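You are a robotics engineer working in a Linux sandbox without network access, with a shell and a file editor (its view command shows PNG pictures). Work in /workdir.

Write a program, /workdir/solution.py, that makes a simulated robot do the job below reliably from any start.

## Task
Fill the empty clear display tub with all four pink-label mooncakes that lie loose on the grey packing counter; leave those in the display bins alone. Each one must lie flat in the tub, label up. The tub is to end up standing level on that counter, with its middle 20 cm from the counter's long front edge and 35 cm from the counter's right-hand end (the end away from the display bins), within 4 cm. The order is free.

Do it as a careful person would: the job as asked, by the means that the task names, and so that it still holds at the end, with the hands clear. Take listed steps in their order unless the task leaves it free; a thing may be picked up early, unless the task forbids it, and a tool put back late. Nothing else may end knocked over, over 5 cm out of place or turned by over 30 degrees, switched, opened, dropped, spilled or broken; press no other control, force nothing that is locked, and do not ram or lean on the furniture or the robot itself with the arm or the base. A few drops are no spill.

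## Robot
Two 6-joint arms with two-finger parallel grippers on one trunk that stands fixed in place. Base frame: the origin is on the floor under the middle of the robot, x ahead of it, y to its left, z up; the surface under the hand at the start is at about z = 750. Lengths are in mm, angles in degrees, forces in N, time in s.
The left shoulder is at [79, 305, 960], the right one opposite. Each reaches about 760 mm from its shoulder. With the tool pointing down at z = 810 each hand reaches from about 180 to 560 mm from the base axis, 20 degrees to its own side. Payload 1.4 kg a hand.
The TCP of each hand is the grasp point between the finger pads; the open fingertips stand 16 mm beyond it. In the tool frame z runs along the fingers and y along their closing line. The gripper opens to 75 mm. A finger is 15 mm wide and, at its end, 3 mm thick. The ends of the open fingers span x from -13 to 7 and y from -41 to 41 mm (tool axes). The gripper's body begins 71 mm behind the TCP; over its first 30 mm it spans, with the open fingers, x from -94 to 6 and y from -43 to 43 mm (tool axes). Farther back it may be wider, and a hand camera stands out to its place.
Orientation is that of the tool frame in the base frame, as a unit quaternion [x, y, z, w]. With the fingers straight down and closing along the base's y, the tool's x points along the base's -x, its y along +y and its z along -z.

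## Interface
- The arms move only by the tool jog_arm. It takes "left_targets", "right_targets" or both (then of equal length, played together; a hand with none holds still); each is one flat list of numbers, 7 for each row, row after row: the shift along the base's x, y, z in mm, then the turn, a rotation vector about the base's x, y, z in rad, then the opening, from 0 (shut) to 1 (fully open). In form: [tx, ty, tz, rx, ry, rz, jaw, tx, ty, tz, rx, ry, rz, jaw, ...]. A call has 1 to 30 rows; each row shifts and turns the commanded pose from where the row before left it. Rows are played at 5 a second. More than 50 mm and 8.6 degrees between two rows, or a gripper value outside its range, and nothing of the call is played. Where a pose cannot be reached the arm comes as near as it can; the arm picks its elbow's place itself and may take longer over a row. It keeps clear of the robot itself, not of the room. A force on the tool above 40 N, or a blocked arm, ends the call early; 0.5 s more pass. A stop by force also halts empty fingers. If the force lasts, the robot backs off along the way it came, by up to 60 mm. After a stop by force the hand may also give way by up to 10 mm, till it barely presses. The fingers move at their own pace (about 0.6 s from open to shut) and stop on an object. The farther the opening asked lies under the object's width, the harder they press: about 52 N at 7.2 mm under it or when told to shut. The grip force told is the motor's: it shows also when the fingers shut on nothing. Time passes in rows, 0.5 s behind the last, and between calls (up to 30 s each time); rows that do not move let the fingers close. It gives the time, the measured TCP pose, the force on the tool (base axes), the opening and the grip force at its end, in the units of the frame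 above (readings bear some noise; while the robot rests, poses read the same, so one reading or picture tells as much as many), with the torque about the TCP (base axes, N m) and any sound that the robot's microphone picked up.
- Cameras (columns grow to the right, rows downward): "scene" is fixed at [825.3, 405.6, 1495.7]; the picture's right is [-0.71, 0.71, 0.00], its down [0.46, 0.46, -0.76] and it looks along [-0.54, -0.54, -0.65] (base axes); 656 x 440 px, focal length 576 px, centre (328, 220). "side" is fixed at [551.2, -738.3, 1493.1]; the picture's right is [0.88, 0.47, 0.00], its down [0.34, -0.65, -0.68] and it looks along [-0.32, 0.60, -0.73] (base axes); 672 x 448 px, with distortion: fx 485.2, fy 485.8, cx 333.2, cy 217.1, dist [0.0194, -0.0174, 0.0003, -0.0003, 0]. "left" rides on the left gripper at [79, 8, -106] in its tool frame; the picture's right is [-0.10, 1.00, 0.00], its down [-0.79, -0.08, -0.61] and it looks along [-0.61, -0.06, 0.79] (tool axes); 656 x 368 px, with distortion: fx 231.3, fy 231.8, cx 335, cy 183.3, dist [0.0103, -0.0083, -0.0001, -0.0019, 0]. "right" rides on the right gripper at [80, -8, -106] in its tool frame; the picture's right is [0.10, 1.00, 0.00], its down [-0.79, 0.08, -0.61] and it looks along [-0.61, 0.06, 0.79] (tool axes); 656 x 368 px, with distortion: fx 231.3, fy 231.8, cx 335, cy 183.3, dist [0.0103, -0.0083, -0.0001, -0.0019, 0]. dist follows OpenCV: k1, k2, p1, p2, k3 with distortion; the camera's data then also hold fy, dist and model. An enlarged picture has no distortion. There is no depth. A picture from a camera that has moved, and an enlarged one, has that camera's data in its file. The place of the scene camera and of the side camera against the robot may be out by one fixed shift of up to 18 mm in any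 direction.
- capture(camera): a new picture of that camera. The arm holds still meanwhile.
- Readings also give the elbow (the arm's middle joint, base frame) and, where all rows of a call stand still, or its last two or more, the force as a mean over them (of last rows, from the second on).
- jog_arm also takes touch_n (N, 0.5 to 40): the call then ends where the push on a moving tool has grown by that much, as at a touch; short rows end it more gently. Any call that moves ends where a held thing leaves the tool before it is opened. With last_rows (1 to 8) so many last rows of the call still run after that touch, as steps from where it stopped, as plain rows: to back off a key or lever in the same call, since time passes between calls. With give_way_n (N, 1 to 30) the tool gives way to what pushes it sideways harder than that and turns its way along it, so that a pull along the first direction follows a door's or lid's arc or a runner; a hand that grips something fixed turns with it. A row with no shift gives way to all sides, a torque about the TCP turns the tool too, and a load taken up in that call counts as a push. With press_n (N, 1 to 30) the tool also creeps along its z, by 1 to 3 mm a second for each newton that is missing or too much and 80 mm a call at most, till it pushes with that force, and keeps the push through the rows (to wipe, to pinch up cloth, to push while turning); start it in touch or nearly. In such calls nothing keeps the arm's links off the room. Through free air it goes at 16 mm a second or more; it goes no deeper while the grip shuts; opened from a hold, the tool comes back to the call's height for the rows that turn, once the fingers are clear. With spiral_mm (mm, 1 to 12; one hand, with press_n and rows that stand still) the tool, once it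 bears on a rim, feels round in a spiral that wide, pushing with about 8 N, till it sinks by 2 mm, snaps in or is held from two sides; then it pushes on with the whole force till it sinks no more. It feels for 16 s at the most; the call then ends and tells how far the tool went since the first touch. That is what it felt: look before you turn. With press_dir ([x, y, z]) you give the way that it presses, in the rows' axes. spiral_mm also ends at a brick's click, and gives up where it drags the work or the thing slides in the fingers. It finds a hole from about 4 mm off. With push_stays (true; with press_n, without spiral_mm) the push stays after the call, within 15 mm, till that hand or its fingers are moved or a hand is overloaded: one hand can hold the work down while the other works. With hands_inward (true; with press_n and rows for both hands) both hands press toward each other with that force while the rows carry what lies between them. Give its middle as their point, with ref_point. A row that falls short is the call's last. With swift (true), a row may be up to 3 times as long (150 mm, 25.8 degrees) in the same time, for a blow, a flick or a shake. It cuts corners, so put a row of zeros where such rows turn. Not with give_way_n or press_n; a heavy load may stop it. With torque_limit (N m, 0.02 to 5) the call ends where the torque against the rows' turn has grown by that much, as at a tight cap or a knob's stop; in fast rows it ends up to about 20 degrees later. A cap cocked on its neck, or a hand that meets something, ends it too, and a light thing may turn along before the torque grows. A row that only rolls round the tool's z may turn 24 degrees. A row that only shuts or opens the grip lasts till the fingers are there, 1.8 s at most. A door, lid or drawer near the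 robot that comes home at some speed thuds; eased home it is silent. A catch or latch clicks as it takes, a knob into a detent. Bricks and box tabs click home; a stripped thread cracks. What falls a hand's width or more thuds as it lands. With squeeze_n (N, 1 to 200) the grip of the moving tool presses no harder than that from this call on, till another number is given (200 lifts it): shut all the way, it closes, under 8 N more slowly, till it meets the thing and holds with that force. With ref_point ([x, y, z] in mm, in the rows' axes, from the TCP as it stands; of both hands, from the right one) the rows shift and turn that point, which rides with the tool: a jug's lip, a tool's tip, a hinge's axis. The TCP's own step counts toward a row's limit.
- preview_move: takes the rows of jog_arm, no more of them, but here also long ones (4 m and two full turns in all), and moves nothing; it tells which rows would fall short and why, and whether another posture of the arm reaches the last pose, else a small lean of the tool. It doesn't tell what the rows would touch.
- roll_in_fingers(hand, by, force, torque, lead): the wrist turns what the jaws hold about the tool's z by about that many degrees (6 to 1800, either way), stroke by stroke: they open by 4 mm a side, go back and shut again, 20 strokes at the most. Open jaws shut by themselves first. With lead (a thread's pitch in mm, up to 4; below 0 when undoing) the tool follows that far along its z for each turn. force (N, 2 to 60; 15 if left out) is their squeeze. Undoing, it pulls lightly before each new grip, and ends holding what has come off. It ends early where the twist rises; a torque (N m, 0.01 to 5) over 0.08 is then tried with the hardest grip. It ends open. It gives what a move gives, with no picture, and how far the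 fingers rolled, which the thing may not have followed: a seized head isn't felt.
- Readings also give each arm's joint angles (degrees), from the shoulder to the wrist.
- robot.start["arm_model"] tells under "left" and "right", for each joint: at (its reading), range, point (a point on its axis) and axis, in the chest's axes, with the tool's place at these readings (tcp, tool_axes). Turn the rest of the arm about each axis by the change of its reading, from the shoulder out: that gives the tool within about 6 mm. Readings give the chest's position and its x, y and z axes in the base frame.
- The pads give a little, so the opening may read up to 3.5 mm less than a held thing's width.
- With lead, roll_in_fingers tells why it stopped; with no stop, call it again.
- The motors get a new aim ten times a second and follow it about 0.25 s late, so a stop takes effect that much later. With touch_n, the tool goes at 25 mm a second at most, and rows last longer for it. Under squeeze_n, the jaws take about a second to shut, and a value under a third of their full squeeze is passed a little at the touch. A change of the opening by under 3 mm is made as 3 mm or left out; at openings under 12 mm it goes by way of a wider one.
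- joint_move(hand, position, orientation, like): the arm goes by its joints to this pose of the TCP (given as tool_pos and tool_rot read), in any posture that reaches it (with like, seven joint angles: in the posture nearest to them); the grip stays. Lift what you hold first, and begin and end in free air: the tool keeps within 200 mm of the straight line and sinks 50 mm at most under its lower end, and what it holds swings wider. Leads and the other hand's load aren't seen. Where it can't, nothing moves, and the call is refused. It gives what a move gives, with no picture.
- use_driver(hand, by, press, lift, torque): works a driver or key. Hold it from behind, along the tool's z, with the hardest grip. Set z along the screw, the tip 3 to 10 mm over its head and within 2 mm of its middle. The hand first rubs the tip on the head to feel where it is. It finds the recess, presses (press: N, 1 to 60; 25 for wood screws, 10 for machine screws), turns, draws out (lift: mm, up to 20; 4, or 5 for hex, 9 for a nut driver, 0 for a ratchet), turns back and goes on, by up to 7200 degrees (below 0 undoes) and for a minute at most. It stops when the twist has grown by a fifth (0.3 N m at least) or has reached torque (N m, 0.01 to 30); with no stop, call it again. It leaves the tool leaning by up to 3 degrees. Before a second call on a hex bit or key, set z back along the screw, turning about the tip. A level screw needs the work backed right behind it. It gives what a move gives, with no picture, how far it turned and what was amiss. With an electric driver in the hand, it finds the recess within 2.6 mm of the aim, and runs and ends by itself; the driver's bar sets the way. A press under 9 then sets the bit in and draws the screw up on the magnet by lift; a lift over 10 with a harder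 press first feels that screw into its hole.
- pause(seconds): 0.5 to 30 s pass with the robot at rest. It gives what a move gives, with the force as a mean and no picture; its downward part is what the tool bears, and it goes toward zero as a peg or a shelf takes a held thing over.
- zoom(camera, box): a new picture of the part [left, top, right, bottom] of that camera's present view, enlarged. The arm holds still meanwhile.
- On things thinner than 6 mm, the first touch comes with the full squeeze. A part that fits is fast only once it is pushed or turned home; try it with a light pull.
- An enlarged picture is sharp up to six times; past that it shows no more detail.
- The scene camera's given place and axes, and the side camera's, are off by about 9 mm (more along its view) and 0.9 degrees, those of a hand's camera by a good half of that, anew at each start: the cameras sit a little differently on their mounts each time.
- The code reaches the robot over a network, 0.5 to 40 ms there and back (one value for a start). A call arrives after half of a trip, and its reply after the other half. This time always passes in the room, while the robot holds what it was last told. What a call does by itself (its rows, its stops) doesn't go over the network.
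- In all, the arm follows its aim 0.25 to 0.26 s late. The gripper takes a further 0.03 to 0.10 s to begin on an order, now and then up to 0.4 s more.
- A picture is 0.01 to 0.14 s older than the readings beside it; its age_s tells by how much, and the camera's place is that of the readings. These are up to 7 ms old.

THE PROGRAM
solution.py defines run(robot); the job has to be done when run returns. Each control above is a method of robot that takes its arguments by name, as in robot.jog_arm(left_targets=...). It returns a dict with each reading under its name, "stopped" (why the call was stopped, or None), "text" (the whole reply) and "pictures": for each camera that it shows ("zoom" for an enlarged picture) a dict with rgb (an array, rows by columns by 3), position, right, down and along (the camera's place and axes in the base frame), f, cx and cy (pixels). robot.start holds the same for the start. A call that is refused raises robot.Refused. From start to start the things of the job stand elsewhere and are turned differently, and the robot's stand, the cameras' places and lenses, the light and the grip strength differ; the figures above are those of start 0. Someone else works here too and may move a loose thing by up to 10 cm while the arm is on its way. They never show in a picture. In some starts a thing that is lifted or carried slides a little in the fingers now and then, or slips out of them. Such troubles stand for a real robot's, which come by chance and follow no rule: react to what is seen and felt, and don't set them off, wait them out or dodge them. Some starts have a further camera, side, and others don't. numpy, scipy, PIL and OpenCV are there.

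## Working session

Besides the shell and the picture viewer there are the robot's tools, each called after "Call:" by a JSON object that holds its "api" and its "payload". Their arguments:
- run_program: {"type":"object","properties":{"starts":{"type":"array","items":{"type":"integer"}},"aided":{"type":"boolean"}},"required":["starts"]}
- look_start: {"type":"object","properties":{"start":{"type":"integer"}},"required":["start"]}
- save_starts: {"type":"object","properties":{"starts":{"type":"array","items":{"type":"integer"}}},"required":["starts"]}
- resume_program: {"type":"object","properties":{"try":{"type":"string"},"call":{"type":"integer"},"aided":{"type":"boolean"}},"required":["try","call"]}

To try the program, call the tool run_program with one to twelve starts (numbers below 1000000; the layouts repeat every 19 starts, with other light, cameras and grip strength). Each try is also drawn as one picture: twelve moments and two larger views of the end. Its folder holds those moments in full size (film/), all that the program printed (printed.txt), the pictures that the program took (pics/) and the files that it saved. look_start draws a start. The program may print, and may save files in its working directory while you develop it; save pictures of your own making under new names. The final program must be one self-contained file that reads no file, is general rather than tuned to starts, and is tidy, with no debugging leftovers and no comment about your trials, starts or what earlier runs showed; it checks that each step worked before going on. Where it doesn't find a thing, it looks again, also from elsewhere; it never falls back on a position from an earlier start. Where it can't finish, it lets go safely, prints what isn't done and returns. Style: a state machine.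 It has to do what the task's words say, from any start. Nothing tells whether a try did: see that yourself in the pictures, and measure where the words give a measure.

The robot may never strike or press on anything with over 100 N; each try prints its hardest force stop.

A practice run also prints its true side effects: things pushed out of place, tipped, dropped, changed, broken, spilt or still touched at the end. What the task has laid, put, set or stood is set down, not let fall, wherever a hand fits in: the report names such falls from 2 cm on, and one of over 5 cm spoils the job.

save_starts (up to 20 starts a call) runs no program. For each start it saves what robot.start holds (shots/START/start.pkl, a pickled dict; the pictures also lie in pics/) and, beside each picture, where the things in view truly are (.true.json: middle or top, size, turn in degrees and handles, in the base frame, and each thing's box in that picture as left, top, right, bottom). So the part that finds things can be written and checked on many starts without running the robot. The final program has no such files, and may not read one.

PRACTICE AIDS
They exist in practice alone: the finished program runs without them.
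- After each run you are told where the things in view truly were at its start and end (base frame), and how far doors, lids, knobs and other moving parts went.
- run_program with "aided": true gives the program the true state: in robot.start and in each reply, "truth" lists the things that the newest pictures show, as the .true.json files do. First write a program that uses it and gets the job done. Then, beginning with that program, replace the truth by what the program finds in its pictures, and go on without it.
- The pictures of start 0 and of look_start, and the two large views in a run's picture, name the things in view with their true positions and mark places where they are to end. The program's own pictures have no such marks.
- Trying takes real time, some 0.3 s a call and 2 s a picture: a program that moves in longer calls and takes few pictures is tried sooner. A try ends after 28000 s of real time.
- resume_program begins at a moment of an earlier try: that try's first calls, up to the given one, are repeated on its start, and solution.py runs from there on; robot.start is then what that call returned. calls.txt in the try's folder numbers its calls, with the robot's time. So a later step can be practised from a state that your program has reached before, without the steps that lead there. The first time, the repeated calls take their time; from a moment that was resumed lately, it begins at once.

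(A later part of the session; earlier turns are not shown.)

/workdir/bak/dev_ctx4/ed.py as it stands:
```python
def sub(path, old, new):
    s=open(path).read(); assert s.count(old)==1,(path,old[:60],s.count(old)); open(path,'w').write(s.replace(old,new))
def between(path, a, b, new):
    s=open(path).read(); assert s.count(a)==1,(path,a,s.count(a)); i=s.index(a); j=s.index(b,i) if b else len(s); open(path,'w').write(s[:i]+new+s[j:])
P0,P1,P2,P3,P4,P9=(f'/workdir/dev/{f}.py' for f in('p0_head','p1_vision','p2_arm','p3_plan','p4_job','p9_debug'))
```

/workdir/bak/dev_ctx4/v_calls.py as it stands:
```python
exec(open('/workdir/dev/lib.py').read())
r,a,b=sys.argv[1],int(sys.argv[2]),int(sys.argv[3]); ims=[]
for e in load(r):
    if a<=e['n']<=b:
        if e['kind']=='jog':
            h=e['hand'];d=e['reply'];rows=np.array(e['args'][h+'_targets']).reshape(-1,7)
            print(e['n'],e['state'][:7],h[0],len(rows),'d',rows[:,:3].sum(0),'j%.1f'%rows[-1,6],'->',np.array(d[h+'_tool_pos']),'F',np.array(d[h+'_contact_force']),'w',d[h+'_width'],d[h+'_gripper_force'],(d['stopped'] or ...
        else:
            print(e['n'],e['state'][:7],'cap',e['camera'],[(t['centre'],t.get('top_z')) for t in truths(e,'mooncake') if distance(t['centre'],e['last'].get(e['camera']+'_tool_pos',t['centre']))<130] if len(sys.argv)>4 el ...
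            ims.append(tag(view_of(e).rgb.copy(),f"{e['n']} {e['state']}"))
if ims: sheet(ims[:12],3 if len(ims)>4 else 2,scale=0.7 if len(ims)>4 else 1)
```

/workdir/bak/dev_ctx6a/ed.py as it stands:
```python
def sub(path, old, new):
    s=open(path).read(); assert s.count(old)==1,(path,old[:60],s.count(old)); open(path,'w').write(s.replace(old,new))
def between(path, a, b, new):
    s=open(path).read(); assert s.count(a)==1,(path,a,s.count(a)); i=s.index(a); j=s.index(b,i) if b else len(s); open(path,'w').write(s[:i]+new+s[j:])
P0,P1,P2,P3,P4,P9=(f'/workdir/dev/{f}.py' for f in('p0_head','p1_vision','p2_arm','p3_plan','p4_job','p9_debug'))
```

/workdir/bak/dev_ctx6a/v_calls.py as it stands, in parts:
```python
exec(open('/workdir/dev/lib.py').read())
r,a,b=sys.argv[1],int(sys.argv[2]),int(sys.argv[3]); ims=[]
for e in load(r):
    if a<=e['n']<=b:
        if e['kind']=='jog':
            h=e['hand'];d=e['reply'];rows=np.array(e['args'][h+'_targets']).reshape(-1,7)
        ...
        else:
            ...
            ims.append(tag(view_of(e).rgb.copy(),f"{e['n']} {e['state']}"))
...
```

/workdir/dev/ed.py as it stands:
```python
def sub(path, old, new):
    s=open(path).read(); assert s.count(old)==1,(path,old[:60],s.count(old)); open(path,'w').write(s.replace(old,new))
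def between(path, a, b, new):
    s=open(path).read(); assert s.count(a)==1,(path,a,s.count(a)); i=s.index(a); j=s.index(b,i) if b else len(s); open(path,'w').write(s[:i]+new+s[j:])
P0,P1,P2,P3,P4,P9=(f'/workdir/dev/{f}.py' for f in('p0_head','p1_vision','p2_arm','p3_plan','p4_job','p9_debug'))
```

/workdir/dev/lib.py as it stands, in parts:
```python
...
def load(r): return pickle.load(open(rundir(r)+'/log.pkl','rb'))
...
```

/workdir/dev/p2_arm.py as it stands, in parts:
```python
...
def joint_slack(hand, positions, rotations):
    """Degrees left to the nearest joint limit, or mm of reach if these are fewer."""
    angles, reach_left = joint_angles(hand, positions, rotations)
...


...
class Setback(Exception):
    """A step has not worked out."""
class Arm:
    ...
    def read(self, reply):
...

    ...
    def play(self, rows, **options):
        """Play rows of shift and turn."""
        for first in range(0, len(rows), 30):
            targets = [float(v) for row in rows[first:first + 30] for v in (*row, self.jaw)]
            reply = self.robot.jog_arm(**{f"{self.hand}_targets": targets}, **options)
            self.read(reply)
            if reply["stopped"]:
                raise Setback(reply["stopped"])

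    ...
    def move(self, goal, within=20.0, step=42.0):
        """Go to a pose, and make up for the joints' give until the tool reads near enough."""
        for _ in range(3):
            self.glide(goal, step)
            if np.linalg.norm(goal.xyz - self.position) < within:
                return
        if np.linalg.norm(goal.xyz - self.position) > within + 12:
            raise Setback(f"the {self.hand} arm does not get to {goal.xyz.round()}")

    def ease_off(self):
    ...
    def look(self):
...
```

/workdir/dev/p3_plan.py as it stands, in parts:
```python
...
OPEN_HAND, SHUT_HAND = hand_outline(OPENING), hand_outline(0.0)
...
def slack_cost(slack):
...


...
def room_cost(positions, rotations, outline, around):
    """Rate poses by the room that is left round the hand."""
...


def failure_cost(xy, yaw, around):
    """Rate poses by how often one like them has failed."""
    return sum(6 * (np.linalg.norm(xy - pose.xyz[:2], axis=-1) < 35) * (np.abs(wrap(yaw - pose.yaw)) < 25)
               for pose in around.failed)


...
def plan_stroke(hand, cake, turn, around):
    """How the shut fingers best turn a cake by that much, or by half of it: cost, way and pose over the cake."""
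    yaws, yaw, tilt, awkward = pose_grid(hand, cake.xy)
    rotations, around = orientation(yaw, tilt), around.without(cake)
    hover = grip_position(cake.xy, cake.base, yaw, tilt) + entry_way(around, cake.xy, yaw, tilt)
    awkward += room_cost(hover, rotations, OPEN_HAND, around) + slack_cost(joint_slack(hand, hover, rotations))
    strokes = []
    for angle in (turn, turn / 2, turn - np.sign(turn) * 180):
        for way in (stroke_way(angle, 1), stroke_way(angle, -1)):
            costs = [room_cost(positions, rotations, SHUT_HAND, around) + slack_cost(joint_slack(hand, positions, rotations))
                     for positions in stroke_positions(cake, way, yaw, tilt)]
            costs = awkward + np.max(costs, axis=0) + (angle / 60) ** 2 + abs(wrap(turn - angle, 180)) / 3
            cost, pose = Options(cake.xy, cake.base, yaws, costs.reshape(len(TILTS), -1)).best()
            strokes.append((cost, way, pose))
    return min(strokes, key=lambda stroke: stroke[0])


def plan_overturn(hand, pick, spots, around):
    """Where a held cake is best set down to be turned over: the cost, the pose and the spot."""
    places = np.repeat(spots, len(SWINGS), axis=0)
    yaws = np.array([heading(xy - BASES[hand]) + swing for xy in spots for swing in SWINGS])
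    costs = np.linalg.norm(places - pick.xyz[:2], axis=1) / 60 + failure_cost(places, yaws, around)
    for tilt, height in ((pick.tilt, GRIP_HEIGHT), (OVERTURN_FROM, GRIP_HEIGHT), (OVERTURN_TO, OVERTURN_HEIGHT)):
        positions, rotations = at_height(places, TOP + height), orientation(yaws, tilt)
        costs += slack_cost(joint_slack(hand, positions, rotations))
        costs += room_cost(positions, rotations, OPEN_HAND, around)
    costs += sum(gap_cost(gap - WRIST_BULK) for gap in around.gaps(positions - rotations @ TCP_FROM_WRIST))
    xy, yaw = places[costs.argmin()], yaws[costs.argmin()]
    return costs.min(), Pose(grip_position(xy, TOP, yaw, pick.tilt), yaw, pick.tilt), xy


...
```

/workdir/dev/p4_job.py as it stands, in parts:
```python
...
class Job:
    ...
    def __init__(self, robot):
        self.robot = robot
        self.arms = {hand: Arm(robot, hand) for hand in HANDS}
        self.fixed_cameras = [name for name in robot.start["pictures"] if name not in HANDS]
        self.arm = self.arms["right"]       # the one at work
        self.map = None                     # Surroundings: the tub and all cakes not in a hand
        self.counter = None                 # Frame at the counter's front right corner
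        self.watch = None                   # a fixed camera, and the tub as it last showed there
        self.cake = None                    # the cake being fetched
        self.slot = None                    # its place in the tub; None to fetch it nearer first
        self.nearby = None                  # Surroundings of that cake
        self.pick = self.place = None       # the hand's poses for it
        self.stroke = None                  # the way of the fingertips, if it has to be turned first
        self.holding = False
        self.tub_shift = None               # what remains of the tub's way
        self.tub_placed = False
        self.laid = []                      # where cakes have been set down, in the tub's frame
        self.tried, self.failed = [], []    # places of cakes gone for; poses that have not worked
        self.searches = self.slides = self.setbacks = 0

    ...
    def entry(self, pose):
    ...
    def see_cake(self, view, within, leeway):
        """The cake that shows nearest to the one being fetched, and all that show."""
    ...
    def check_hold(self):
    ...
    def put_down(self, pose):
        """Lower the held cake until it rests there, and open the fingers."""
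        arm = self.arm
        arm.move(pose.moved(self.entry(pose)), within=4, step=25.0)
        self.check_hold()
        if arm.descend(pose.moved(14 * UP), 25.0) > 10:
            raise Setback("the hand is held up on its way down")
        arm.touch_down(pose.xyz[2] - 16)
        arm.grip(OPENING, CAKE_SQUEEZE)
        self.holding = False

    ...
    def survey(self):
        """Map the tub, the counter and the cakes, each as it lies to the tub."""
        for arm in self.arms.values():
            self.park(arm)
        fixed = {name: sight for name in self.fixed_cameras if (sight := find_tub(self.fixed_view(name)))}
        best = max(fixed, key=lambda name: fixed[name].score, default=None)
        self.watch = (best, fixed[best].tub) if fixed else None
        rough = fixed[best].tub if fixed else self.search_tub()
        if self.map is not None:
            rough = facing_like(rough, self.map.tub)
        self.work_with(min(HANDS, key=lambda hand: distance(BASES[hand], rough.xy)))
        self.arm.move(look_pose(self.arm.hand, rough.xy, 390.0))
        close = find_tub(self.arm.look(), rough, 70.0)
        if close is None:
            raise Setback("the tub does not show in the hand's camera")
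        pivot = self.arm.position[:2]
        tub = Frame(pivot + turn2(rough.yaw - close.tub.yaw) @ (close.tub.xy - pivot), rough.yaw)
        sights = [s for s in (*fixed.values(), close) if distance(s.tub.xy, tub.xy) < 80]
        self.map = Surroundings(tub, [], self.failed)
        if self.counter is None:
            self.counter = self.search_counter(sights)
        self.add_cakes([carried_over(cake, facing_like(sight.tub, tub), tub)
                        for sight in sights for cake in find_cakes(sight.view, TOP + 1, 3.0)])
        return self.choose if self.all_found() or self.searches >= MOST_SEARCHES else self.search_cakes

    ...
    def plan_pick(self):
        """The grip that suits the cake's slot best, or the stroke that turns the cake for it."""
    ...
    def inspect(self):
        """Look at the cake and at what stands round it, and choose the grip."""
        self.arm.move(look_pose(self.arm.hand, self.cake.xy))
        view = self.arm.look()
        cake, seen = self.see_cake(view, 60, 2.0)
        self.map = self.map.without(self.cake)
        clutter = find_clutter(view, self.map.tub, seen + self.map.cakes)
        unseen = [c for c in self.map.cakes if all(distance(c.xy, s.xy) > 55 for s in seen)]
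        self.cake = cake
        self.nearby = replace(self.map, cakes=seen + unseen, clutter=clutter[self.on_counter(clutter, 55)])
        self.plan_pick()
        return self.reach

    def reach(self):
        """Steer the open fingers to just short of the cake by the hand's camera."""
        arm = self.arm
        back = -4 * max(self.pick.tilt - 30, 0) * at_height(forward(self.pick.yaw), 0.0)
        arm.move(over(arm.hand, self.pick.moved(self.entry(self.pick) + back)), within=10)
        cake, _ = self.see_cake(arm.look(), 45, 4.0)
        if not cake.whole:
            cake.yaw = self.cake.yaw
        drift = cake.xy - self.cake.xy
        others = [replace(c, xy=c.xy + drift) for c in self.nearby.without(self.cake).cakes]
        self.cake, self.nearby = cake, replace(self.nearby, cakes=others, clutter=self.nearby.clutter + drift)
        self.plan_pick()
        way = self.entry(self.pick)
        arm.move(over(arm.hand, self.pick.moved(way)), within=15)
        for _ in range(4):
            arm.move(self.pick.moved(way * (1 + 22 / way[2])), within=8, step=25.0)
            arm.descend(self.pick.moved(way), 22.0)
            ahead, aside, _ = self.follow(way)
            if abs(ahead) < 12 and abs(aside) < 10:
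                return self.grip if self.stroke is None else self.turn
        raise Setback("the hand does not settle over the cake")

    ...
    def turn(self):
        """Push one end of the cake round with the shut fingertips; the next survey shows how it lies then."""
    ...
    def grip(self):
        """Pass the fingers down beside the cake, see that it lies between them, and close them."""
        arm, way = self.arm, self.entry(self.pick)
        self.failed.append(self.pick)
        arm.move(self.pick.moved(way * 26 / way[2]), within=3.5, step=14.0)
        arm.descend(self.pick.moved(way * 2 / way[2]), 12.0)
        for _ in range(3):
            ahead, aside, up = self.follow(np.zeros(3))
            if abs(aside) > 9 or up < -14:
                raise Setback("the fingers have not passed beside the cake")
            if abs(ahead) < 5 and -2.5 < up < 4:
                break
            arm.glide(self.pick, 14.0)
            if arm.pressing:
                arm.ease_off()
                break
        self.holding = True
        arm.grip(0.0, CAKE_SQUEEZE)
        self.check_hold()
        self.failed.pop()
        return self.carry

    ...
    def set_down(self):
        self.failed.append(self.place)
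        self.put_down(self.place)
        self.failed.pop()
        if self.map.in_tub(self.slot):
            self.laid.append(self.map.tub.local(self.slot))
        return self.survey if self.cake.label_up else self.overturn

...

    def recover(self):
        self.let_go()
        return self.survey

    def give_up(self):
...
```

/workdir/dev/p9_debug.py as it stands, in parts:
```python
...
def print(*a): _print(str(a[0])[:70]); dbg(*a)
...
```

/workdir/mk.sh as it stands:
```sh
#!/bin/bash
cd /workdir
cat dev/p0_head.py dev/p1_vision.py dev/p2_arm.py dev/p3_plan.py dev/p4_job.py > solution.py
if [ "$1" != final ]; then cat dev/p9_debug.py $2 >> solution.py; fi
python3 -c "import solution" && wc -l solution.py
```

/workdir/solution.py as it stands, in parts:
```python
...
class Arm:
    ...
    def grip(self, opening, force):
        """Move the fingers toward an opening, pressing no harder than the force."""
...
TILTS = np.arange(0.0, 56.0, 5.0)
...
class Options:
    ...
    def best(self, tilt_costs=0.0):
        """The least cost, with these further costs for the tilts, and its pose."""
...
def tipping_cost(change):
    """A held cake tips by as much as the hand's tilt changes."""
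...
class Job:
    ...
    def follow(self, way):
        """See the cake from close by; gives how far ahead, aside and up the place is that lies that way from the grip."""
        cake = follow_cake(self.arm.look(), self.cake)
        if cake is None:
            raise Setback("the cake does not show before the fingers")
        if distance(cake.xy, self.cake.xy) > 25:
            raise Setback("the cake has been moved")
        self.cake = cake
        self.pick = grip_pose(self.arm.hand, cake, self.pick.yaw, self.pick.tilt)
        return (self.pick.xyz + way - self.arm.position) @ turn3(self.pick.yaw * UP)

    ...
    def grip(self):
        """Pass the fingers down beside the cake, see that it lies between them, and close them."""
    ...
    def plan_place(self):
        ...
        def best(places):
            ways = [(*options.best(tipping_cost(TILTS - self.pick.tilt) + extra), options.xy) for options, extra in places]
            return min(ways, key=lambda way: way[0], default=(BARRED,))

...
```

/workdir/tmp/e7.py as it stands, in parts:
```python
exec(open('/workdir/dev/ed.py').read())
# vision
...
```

```bash
cd /workdir && cut -c1-190 runs/026_start228/dbg.txt | tail -32; python3 dev/v_calls.py 26:228 396 424
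```

```text
[349 579s] reach [ 234.4 -139.2] y117 b755.9 l1.15 m0.4 err[-3.6  0.8] pick 18/0 STROKE [ 26. -60.] [ 48.6 -10.9]
turn: the hand is held up on its way down
[358 595s] recover 
[363 602s] survey tub [ 341.4 -187.3] 4.2 true [ 340. -188.  787.] counter [ 180.9 -689.7] -0.8
      [ 233.1 -114.6] y116 b751.8 l1.12 m0.4 err[3.1 4.4]
      [ 304.  -253.8] y83 b751.7 l1.20 m0.4 err[3.  1.2]
      [413.2 -16.4] y-0 b750.7 l1.22 m0.4 err[2.2 1.6]
      [342.1  -9. ] y124 b750.6 l0.00 m1.1 err[1.1 1. ]
   ODD [([341.0, -10.0, 769.0], None, None), ([230.0, -119.0, 767.0], None, None)]
[363 602s] choose right [ 233.1 -114.6] -> [ 407.4 -238.6]
[365 607s] inspect [ 222.4 -117.6] y115 b753.8 l1.18 m0.4 err[-7.6  1.4] pick 0/0 clutter 0 nearest 427 STROKE [ 26. -60.] [49.4 -4.6]
      follow [ 0.9 -0.6  1.3] [ 225.5 -118. ] y115 b756.7 l1.18 m0.3 err[-4.5  1. ] t0
[371 620s] reach [ 225.5 -118. ] y115 b756.7 l1.18 m0.3 err[-4.5  1. ] pick 6/0 STROKE [ 26. -60.] [ 48.6 -10.9]
[389 645s] turn [215.  -70.8 874.4]
[395 653s] survey tub [ 327.1 -171.3] 4.1 true [ 325. -171.  787.] counter [ 180.9 -689.7] -0.8
      [ 291.1 -240. ] y82 b751.7 l1.21 m0.4 err[ 3.1 -0. ]
      [416.3  -1. ] y1 b750.8 l1.21 m0.5 err[4.3 0. ]
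      [340.3   5.4] y148 b750.6 l0.00 m1.0 err[2.3 1.4]
      [ 179.4 -119.5] y120 b751.2 l0.00 m0.6 err[-16.6  -9.5] BAD
   ODD [([338.0, 4.0, 768.0], None, None), ([196.0, -110.0, 784.0], None, None)]
[396 659s] choose left [416.3  -1. ] -> [ 273.3 -118.9]
[398 663s] inspect [402.2  19.2] y4 b748.8 l0.99 m0.8 err[-9.8 20.2] pick -84/45 clutter 0 nearest 236 STROKE [ 26. -60.] [ 48.6 -10.9]
      follow [ 12.5  10.2 -39.2] [415.1  14.3] y3 b739.1 l0.95 m1.2 err[ 3.1 15.3] t15
reach: the left arm does not get to [395.  13. 816.]
recover: row 1 steps farther than a row can; nothing moved
recover: row 1 steps farther than a row can; nothing moved
recover: row 1 steps farther than a row can; nothing moved
recover: row 1 steps farther than a row can; nothing moved
recover: row 1 steps farther than a row can; nothing moved
give_up: row 1 steps farther than a row can; nothing moved
Not done: 3 of the 4 cakes not seen lying flat, label up, in the tub.
Not done: the tub has not been seen at its place.
396 choose r 11 d [ -37.6 -272.3   10.3] j1.0 -> [ 198.4 -480.1 1004.5] F [-2.9  4.1 -3.1] w 74.9 0.1   
397 inspect l 18 d [ 147.7 -434.5  -64.5] j1.0 -> [361.9  45.3 939.5] F [-3.6  4.7 -1.4] w 74.5 0.1   
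398 inspect cap left 
399 reach l 17 d [ 30.6  67.  -34.8] j1.0 -> [391.  111.2 903.7] F [-2.9  0.  -0.5] w 74.5 0.1   
400 reach cap left 
401 reach l 27 d [-32.1 -78.3   1.5] j1.0 -> [362.   35.2 905.9] F [-0.4  0.7 -0.7] w 74.5 0.0   
402 reach l 6 d [ 20.7 -26.5 -86.2] j1.0 -> [377.4  11.8 836.6] F [-8.1  8.3  6.9] w 74.2 0.0   
403 reach l 2 d [  2.    2.2 -19.2] j1.0 -> [387.6   4.4 834.6] F [-1.8  3.3 11.7] w 74.5 0.0   
404 reach l 2 d [ -5.5   5.6 -14. ] j1.0 -> [388.3   2.5 833.8] F [-2.9  4.  18.7] w 74.2 0.0   
405 reach l 3 d [ -0.7   5.3 -22. ] j1.0 -> [388.5   2.2 833.3] F [-4.5  5.1 26.6] w 74.2 0.1   
406 reach l 1 d [0. 0. 5.] j1.0 -> [389.    2.8 833.3] F [-6.   6.8 24.4] w 74.2 0.0   
407 reach cap left 
408 reach l 2 d [  5.8  10.6 -17.1] j1.0 -> [390.2   4.7 828.8] F [-6.5  5.7 29. ] w 74.2 0.1   
409 reach l 2 d [  6.1   9.8 -11.6] j1.0 -> [423.  -19.4 822.2] F [-5.3  3.6 25.3] w 74.5 0.0   
410 reach l 3 d [-26.8  29.2   4. ] j1.0 -> [422.9 -18.5 821.1] F [-5.3  0.7 22.7] w 74.9 2.6   
411 recover l 7 d [0. 0. 0.] j1.0 -> [423.1 -18.6 821.6] F [-3.7  0.7 22.2] w 74.9 2.6   
412 recover l 5 d [-36.8  30.1  82.5] j1.0 -> [368.1  51.4 843.4] F [ 6.1 -7.7  7.5] w 74.9 1.5   
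413 recover l 7 d [0. 0. 0.] j1.0 -> [367.8  51.7 843.2] F [ 4.5 -7.   6.5] w 74.9 1.4   
414 recover l 7 d [0. 0. 0.] j1.0 -> [367.8  51.8 843.2] F [ 3.5 -6.1  7.4] w 74.9 1.8   
415 recover l 7 d [0. 0. 0.] j1.0 -> [367.7  51.8 843.2] F [ 4.6 -6.8  6.4] w 74.9 1.6   
416 recover l 7 d [0. 0. 0.] j1.0 -> [367.7  51.9 843.2] F [ 4.2 -5.7  7.1] w 74.9 1.5   
417 recover l 7 d [0. 0. 0.] j1.0 -> [367.7  51.9 843.2] F [ 3.9 -5.6  7.2] w 74.9 1.4   
```

View /workdir/runs/026_start228/film.png

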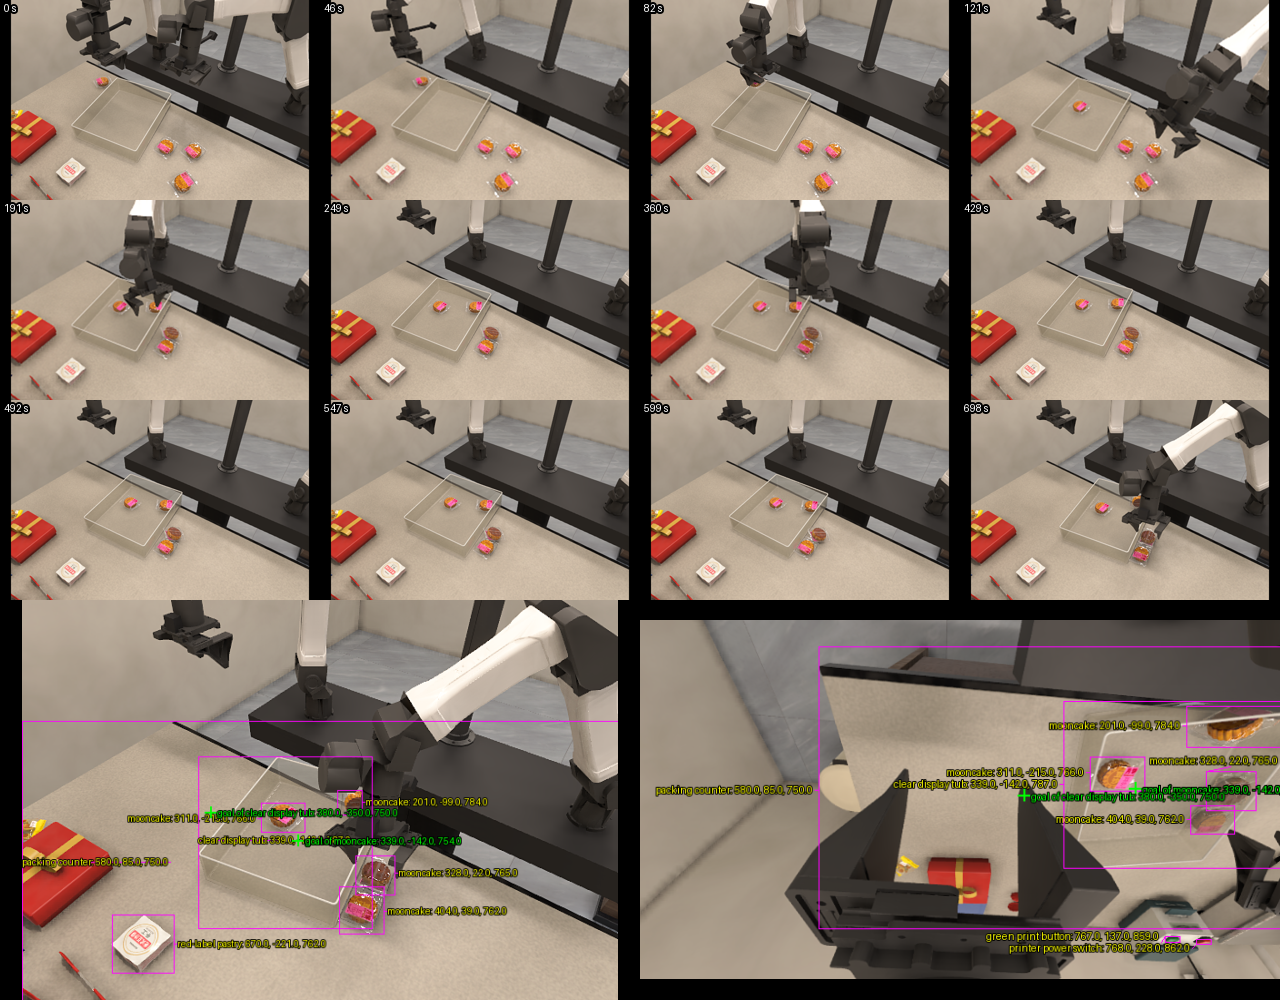

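```bash
cd /workdir && cat > tmp/k2.py <<'E'
exec(open('/workdir/dev/lib.py').read())
n=0;F=[]
for d in sorted(glob.glob('/workdir/runs/0[12]*_start*')):
    r=int(d.split('/')[-1][:3])
    if r<14: continue
    try: L=pickle.load(open(d+'/log.pkl','rb'))
    except Exception as x: continue
    for e in L:
        if e['kind']=='jog':
            s=e['reply']['stopped']; h=e['hand']
            if s: print(d[-14:],e['n'],e['state'],s[:70],e['reply'][h+'_tool_pos'])
            if r in(17,18,19,20,22) and e['reply'][h+'_contact_force'][2]>6: F.append((d[-14:],e['n'],e['state'],e['reply'][h+'_contact_force'][2],e['reply'][h+'_tool_pos']))
for f in F: print(f)
E
python3 tmp/k2.py
```

```text
s/021_start217 146 set_down stopped in row 3 (left hand): the held thing left the tool; the comman [506.9, 9.3, 789.9]
s/023_start218 321 grip stopped in row 1 (right hand): the force on the tool passed its limit  [320.0, -487.3, 764.4]
s/024_start220 96 overturn stopped in row 2 (right hand): the arm was blocked; the commanded pose [365.4, -254.7, 822.7]
s/024_start220 154 overturn stopped in row 2 (right hand): the arm was blocked; the commanded pose [353.7, -265.0, 810.3]
s/024_start220 416 overturn stopped in row 2 (left hand): the arm was blocked; the commanded pose  [358.5, 366.8, 840.6]
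s/026_start226 621 grip stopped in row 3 (right hand): the force on the tool passed its limit  [341.8, -363.5, 817.1]
('ns/017_start10', 219, 'set_down', 7.1, [274.4, -16.4, 771.3])
('ns/017_start10', 220, 'set_down', 8.1, [274.6, -16.6, 770.9])
('ns/017_start10', 221, 'set_down', 10.1, [274.4, -16.5, 770.9])
('ns/017_start10', 222, 'set_down', 6.3, [274.3, -16.4, 771.4])
('ns/017_start10', 223, 'set_down', 7.7, [273.8, -21.2, 772.2])
('ns/017_start12', 42, 'set_down', 8.2, [431.6, -235.8, 773.0])
('ns/017_start12', 43, 'set_down', 9.8, [431.9, -235.7, 771.5])
('ns/017_start12', 44, 'set_down', 10.9, [431.9, -235.5, 771.4])
('ns/017_start12', 45, 'set_down', 9.3, [431.9, -235.4, 771.7])
('ns/017_start12', 46, 'set_down', 9.2, [433.0, -230.8, 772.3])
('ns/017_start12', 192, 'set_down', 8.7, [310.3, -243.1, 770.2])
('ns/017_start16', 124, 'set_down', 6.4, [357.7, -80.9, 772.2])
('ns/017_start16', 125, 'set_down', 7.6, [357.8, -80.8, 771.8])
('ns/017_start16', 127, 'set_down', 6.2, [358.7, -83.9, 772.4])
('uns/017_start9', 26, 'grip', 6.4, [452.4, 211.7, 761.1])
('uns/017_start9', 28, 'grip', 11.5, [452.7, 211.1, 761.2])
('uns/017_start9', 30, 'grip', 14.1, [453.0, 210.9, 761.2])
('uns/017_start9', 93, 'set_down', 9.2, [416.4, -210.9, 767.8])
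('uns/017_start9', 133, 'set_down', 6.3, [292.0, -108.1, 772.2])
('s/018_start114', 200, 'set_down', 9.2, [359.8, -302.9, 768.9])
('s/018_start114', 201, 'set_down', 6.6, [359.8, -302.8, 769.1])
('s/018_start115', 42, 'set_down', 7.6, [378.5, -287.0, 768.5])
('s/018_start115', 87, 'set_down', 6.6, [481.2, -314.6, 770.3])
('s/018_start116', 44, 'set_down', 6.8, [304.8, -143.5, 770.5])
('ns/018_start15', 99, 'set_down', 6.2, [450.9, -259.3, 775.1])
('ns/018_start15', 100, 'set_down', 6.9, [453.0, -259.2, 773.9])
('ns/018_start15', 101, 'set_down', 7.7, [455.3, -258.1, 773.3])
('ns/018_start15', 184, 'set_down', 6.2, [316.7, -251.4, 770.4])
('ns/018_start17', 41, 'set_down', 6.6, [279.3, -179.2, 770.1])
('ns/018_start17', 42, 'set_down', 10.2, [279.4, -178.9, 769.6])
('ns/018_start17', 44, 'set_down', 7.1, [280.0, -174.0, 771.2])
('ns/018_start18', 136, 'set_down', 6.4, [279.7, -102.8, 771.8])
('s/020_start201', 41, 'set_down', 6.2, [370.4, 106.6, 773.4])
('s/020_start202', 192, 'set_down', 7.1, [312.1, -244.0, 770.2])
('s/020_start204', 80, 'set_down', 6.1, [383.3, -163.3, 773.1])
('s/020_start205', 130, 'set_down', 6.3, [450.2, -256.1, 777.3])
('s/020_start205', 131, 'set_down', 6.9, [451.9, -256.6, 776.3])
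('s/020_start205', 132, 'set_down', 7.2, [453.9, -256.9, 775.7])
('s/020_start205', 175, 'set_down', 10.8, [316.0, -250.7, 769.6])
('s/020_start205', 176, 'set_down', 6.7, [316.0, -250.5, 770.0])
('s/020_start207', 42, 'set_down', 7.7, [279.5, -179.5, 770.1])
('s/020_start208', 76, 'set_down', 6.6, [276.7, -108.3, 772.9])
('s/020_start211', 42, 'set_down', 7.9, [303.2, -144.3, 770.6])
('/022_start1003', 122, 'set_down', 8.1, [455.5, -158.7, 775.3])
('/022_start1003', 123, 'set_down', 8.4, [456.5, -158.1, 774.4])
('/022_start1003', 124, 'set_down', 8.8, [458.0, -158.3, 773.4])
('/022_start1003', 166, 'set_down', 6.7, [316.3, -252.3, 771.0])
('022_start12345', 86, 'set_down', 8.0, [382.1, -161.0, 771.2])
('022_start12345', 87, 'set_down', 8.0, [382.5, -161.1, 770.5])
('/022_start7789', 120, 'set_down', 7.3, [278.4, -106.4, 772.9])
```

```bash
cd /workdir && cat > tmp/e.py <<'E'
exec(open('/workdir/dev/ed.py').read())
sub(P2,'''        """Play rows of shift and turn."""
''','''        """Play rows of shift and turn, each in as many parts as the robot needs."""
        lengths = np.linalg.norm(np.reshape(rows, (-1, 2, 3)), axis=2) / [49.0, np.radians(8.4)]
        parts = lengths.max(1).astype(int) + 1
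        rows = np.repeat(rows / parts[:, None], parts, axis=0)
''')
sub(P2,'''            if np.linalg.norm(goal.xyz - self.position) < within:
                return
''','''            if np.linalg.norm(goal.xyz - self.position) < within:
                return
            if self.pressing and goal.xyz[2] < self.position[2] - 4:
                raise Setback(f"the {self.hand} hand has come down on something")
''')
sub(P3,'''    awkward += room_cost(hover, rotations, OPEN_HAND, around) + slack_cost(joint_slack(hand, hover, rotations))
''','''    awkward += pose_cost(hand, hover, rotations, OPEN_HAND, around) + failure_cost(cake.xy, yaw, around)
''')
sub(P3,'''            costs = [room_cost(positions, rotations, SHUT_HAND, around) + slack_cost(joint_slack(hand, positions, rotations))
''','''            costs = [pose_cost(hand, positions, rotations, SHUT_HAND, around)
''')
sub(P3,'''        costs += slack_cost(joint_slack(hand, positions, rotations))
        costs += room_cost(positions, rotations, OPEN_HAND, around)
''','''        costs += pose_cost(hand, positions, rotations, OPEN_HAND, around)
''')
sub(P3,'''def failure_cost(''','''def pose_cost(hand, positions, rotations, outline, around):
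    return slack_cost(joint_slack(hand, positions, rotations)) + room_cost(positions, rotations, outline, around)


def failure_cost(''')
sub(P4,'''        back = -4 * max(''','''        back = -2 * max(''')
sub(P4,'''self.see_cake(arm.look(), 45, 4.0)''','''self.see_cake(arm.look(), 45, 12.0)''')
sub(P4,'''        self.plan_pick()
        way = self.entry(self.pick)
''','''        self.plan_pick()
        self.attempt, way = self.pick, self.entry(self.pick)
''')
sub(P4,'''        self.failed.append(self.pick)
''','')
sub(P4,'''        self.check_hold()
        self.failed.pop()
        return self.carry''','''        self.check_hold()
        return self.carry''')
sub(P4,'''        self.failed.append(self.place)
        self.put_down(self.place)
        self.failed.pop()
''','''        self.attempt = self.place
        self.put_down(self.place)
''')
sub(P4,'''        self.failed.append(self.place)
''','')
sub(P4,'''        self.failed.pop()
''','')
sub(P4,'''        self.holding = False
        self.tub_shift''','''        self.attempt = None                 # the pose being tried
        self.holding = False
        self.tub_shift''')
sub(P4,'''        """Map the tub, the counter and the cakes, each as it lies to the tub."""
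''','''        """Map the tub, the counter and the cakes, each as it lies to the tub."""
        self.attempt = None
''')
sub(P4,'''    def recover(self):
''','''    def recover(self):
        if self.attempt is not None:
            self.failed.append(self.attempt)
''')
E
python3 tmp/e.py; ./mk.sh dev; python3 dev/t_reg.py reg6 18 20; awk 'length>120{print FILENAME": "FNR": "length}' dev/p[0-4]*.py
```

```text
1741 solution.py
fixed up 1036 false 0 misfit [0.5, 1.23, 2.25] err [16.1 37.7] yaw [ 2.   3.4  5.3 18.4]
fixed down 0 false 0 misfit [0.0, 0.0, 0.0] err [0. 0.] yaw [0. 0. 0. 0.]
hand up 1097 false 47 misfit [0.51, 1.07, 2.88] err [13.5 34.6] yaw [ 2.5  4.6  8.3 29.8]
dev/p4_job.py: 335: 122
dev/p4_job.py: 384: 123
```

```bash
cd /workdir && ls -t tmp/*.pkl | head; cat > tmp/q.py <<'E'
import pickle,glob,numpy as np,collections,os
np.set_printoptions(precision=0,suppress=True)
for f in sorted(glob.glob('/workdir/tmp/*.pkl'),key=os.path.getmtime)[-5:]:
    R=pickle.load(open(f,'rb'))
    try: F=[r for r in R if r['cam'] in('left','right') and r['err']>=60 and 170<r['xy'][0]<1000 and -720<r['xy'][1]<950]
    except Exception: continue
    print(f,len(R),len(F),collections.Counter(r['state'] for r in F))
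for r in F: print(r['run'],r['n'],r['state'],r['xy'],r['true'],'err %.0f l%.2f m%.1f d%.1f'%(r['err'],r['label'],r['misfit'],r['doubt']))
E
python3 tmp/q.py
```

```text
tmp/reg6.pkl
tmp/new21.pkl
tmp/new.pkl
tmp/base21.pkl
tmp/base.pkl
tmp/under.pkl
tmp/follow_new.pkl
tmp/follow_old.pkl
tmp/seqs.pkl
/workdir/tmp/base.pkl 2224 71 Counter({'survey': 52, 'inspect': 10, 'reach': 9})
/workdir/tmp/base21.pkl 2549 107 Counter({'search_cakes': 73, 'survey': 16, 'reach': 13, 'inspect': 5})
/workdir/tmp/new.pkl 2231 60 Counter({'survey': 34, 'reach': 14, 'inspect': 12})
/workdir/tmp/new21.pkl 3123 25 Counter({'survey': 11, 'reach': 8, 'inspect': 5, 'search_cakes': 1})
/workdir/tmp/reg6.pkl 2181 47 Counter({'survey': 33, 'reach': 9, 'inspect': 5})
018_start115 10 survey [447. 177.] [402.0, 100.0, 762.0] err 89 l1.54 m0.9 d9.9
018_start115 10 survey [566.  44.] [518.0, -14.0, 762.0] err 75 l1.01 m0.8 d9.8
018_start115 141 reach [ 492. -377.] [484.0, -315.0, 766.0] err 63 l1.66 m2.1 d17.4
018_start117 11 survey [422. 201.] [391.0, 270.0, 762.0] err 76 l0.44 m1.5 d13.0
018_start117 163 reach [ 421. -150.] [375.0, -68.0, 766.0] err 94 l0.50 m2.7 d21.0
018_start118 10 survey [519. 150.] [566.0, 203.0, 762.0] err 71 l0.60 m1.6 d14.7
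018_start119 165 inspect [ 487. -121.] [449.0, -69.0, 766.0] err 64 l1.23 m0.9 d8.3
018_start119 165 inspect [ 512. -259.] [460.0, -185.0, 766.0] err 90 l0.67 m1.1 d25.5
018_start119 167 reach [ 413. -268.] [376.0, -208.0, 766.0] err 71 l1.44 m1.6 d7.8
018_start119 167 reach [ 508. -243.] [460.0, -185.0, 766.0] err 75 l1.62 m1.3 d9.4
018_start17 10 survey [312. 142.] [275.0, 211.0, 762.0] err 78 l0.33 m0.9 d15.1
018_start17 10 survey [524.  88.] [636.0, 154.0, 762.0] err 130 l0.44 m1.6 d14.0
018_start17 14 reach [ 747. -315.] [319.0, -527.0, 762.0] err 477 l0.29 m2.9 d19.3
018_start18 8 survey [256. 269.] [242.0, 206.0, 762.0] err 64 l1.38 m0.8 d13.1
018_start18 8 survey [638. 342.] [577.0, 259.0, 762.0] err 103 l1.12 m0.6 d11.6
018_start18 59 survey [256. 268.] [242.0, 206.0, 762.0] err 64 l1.47 m0.8 d13.3
018_start18 59 survey [644. 343.] [583.0, 261.0, 762.0] err 103 l1.55 m0.6 d11.8
018_start18 102 survey [256. 268.] [242.0, 206.0, 762.0] err 64 l1.40 m0.8 d6.5
018_start18 145 survey [256. 269.] [242.0, 206.0, 762.0] err 64 l1.43 m0.9 d14.0
018_start18 185 survey [257. 268.] [242.0, 206.0, 762.0] err 64 l1.42 m0.8 d13.1
018_start18 217 survey [261. 284.] [245.0, 218.0, 762.0] err 68 l1.50 m0.5 d12.0
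020_start200 10 survey [565. 147.] [608.0, 248.0, 762.0] err 109 l0.73 m1.0 d12.1
020_start200 123 inspect [671. 341.] [601.0, 252.0, 762.0] err 113 l1.18 m1.9 d23.8
020_start200 125 reach [700. 379.] [601.0, 252.0, 762.0] err 161 l3.58 m1.1 d25.3
020_start202 95 inspect [ 461. -497.] [421.0, -409.0, 762.0] err 97 l0.36 m1.3 d14.4
020_start202 97 reach [ 449. -309.] [438.0, -239.0, 766.0] err 71 l1.11 m1.2 d15.0
020_start203 9 survey [571. 262.] [637.0, 264.0, 762.0] err 66 l0.78 m0.7 d12.0
020_start204 9 survey [464. 195.] [468.0, 129.0, 762.0] err 66 l0.57 m1.4 d13.4
020_start204 9 survey [ 819. -326.] [651.0, 113.0, 762.0] err 470 l1.16 m3.5 d63.9
020_start206 7 survey [704. 251.] [689.0, 186.0, 762.0] err 67 l1.26 m0.7 d11.5
020_start206 49 survey [704. 252.] [689.0, 186.0, 762.0] err 68 l1.30 m0.7 d11.5
020_start206 88 survey [704. 251.] [689.0, 186.0, 762.0] err 67 l1.33 m0.8 d11.6
020_start206 90 inspect [722. 271.] [689.0, 186.0, 762.0] err 91 l1.44 m1.5 d19.1
020_start206 92 reach [716. 265.] [689.0, 186.0, 762.0] err 84 l1.07 m1.0 d33.4
020_start206 126 survey [704. 250.] [689.0, 186.0, 762.0] err 66 l1.32 m0.7 d11.0
020_start206 154 survey [720. 235.] [701.0, 172.0, 762.0] err 65 l1.74 m0.5 d10.1
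020_start207 9 survey [313. 132.] [275.0, 211.0, 762.0] err 87 l0.34 m1.1 d16.5
020_start207 9 survey [525.  82.] [636.0, 154.0, 762.0] err 132 l0.40 m1.7 d14.3
020_start208 7 survey [251. 273.] [242.0, 206.0, 762.0] err 68 l1.57 m1.0 d14.5
020_start208 7 survey [636. 352.] [577.0, 259.0, 762.0] err 110 l1.52 m0.8 d12.6
020_start208 46 survey [251. 276.] [242.0, 206.0, 762.0] err 71 l1.55 m0.9 d14.3
020_start208 84 survey [251. 274.] [242.0, 206.0, 762.0] err 69 l1.49 m0.9 d14.4
020_start208 122 survey [251. 275.] [242.0, 206.0, 762.0] err 70 l1.49 m0.9 d14.2
020_start210 9 survey [449. 179.] [402.0, 100.0, 762.0] err 92 l1.47 m1.0 d10.4
020_start210 9 survey [571.  51.] [518.0, -14.0, 762.0] err 83 l1.11 m0.7 d9.5
020_start210 9 survey [724.  93.] [653.0, 25.0, 762.0] err 98 l1.16 m0.6 d12.3
020_start210 137 reach [ 360. -419.] [374.0, -280.0, 766.0] err 139 l1.31 m0.8 d18.0
```

```bash
cd /workdir && cat > tmp/e.py <<'E'
exec(open('/workdir/dev/ed.py').read())
sub(P4,'''        """See the cake from close by; gives how far ahead, aside and up the place is that lies that way from the grip."""
''','''        """See the cake from close by; gives how far ahead, aside and up the hand should go.

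        The hand belongs that way off its pose for the grip.
        """
''')
sub(P4,'''            ways = [(*options.best(tipping_cost(TILTS - self.pick.tilt) + extra), options.xy) for options, extra in places]
''','''            tipping = tipping_cost(TILTS - self.pick.tilt)
            ways = [(*options.best(tipping + extra), options.xy) for options, extra in places]
''')
E
python3 tmp/e.py; ./mk.sh final; python3 -m pyflakes solution.py 2>&1 | head; python3 -m pycodestyle --max-line-length=120 solution.py 2>&1 | head; python3 - <<'E'
import re,ast
s=open('/workdir/solution.py').read(); t=ast.parse(s)
names=set()
for n in ast.walk(t):
    if isinstance(n,(ast.FunctionDef,ast.ClassDef)): names.add(n.name)
    if isinstance(n,ast.Name) and isinstance(n.ctx,ast.Store): names.add(n.id)
    if isinstance(n,ast.Attribute) and isinstance(n.ctx,ast.Store): names.add(n.attr)
for n in sorted(names):
    if len(re.findall(r'\b'+n+r'\b',s))<2: print('unused',n)
E
./mk.sh dev
```

```text
1666 solution.py
python3.13: No module named pyflakes
python3.13: No module named pycodestyle
1745 solution.py
```

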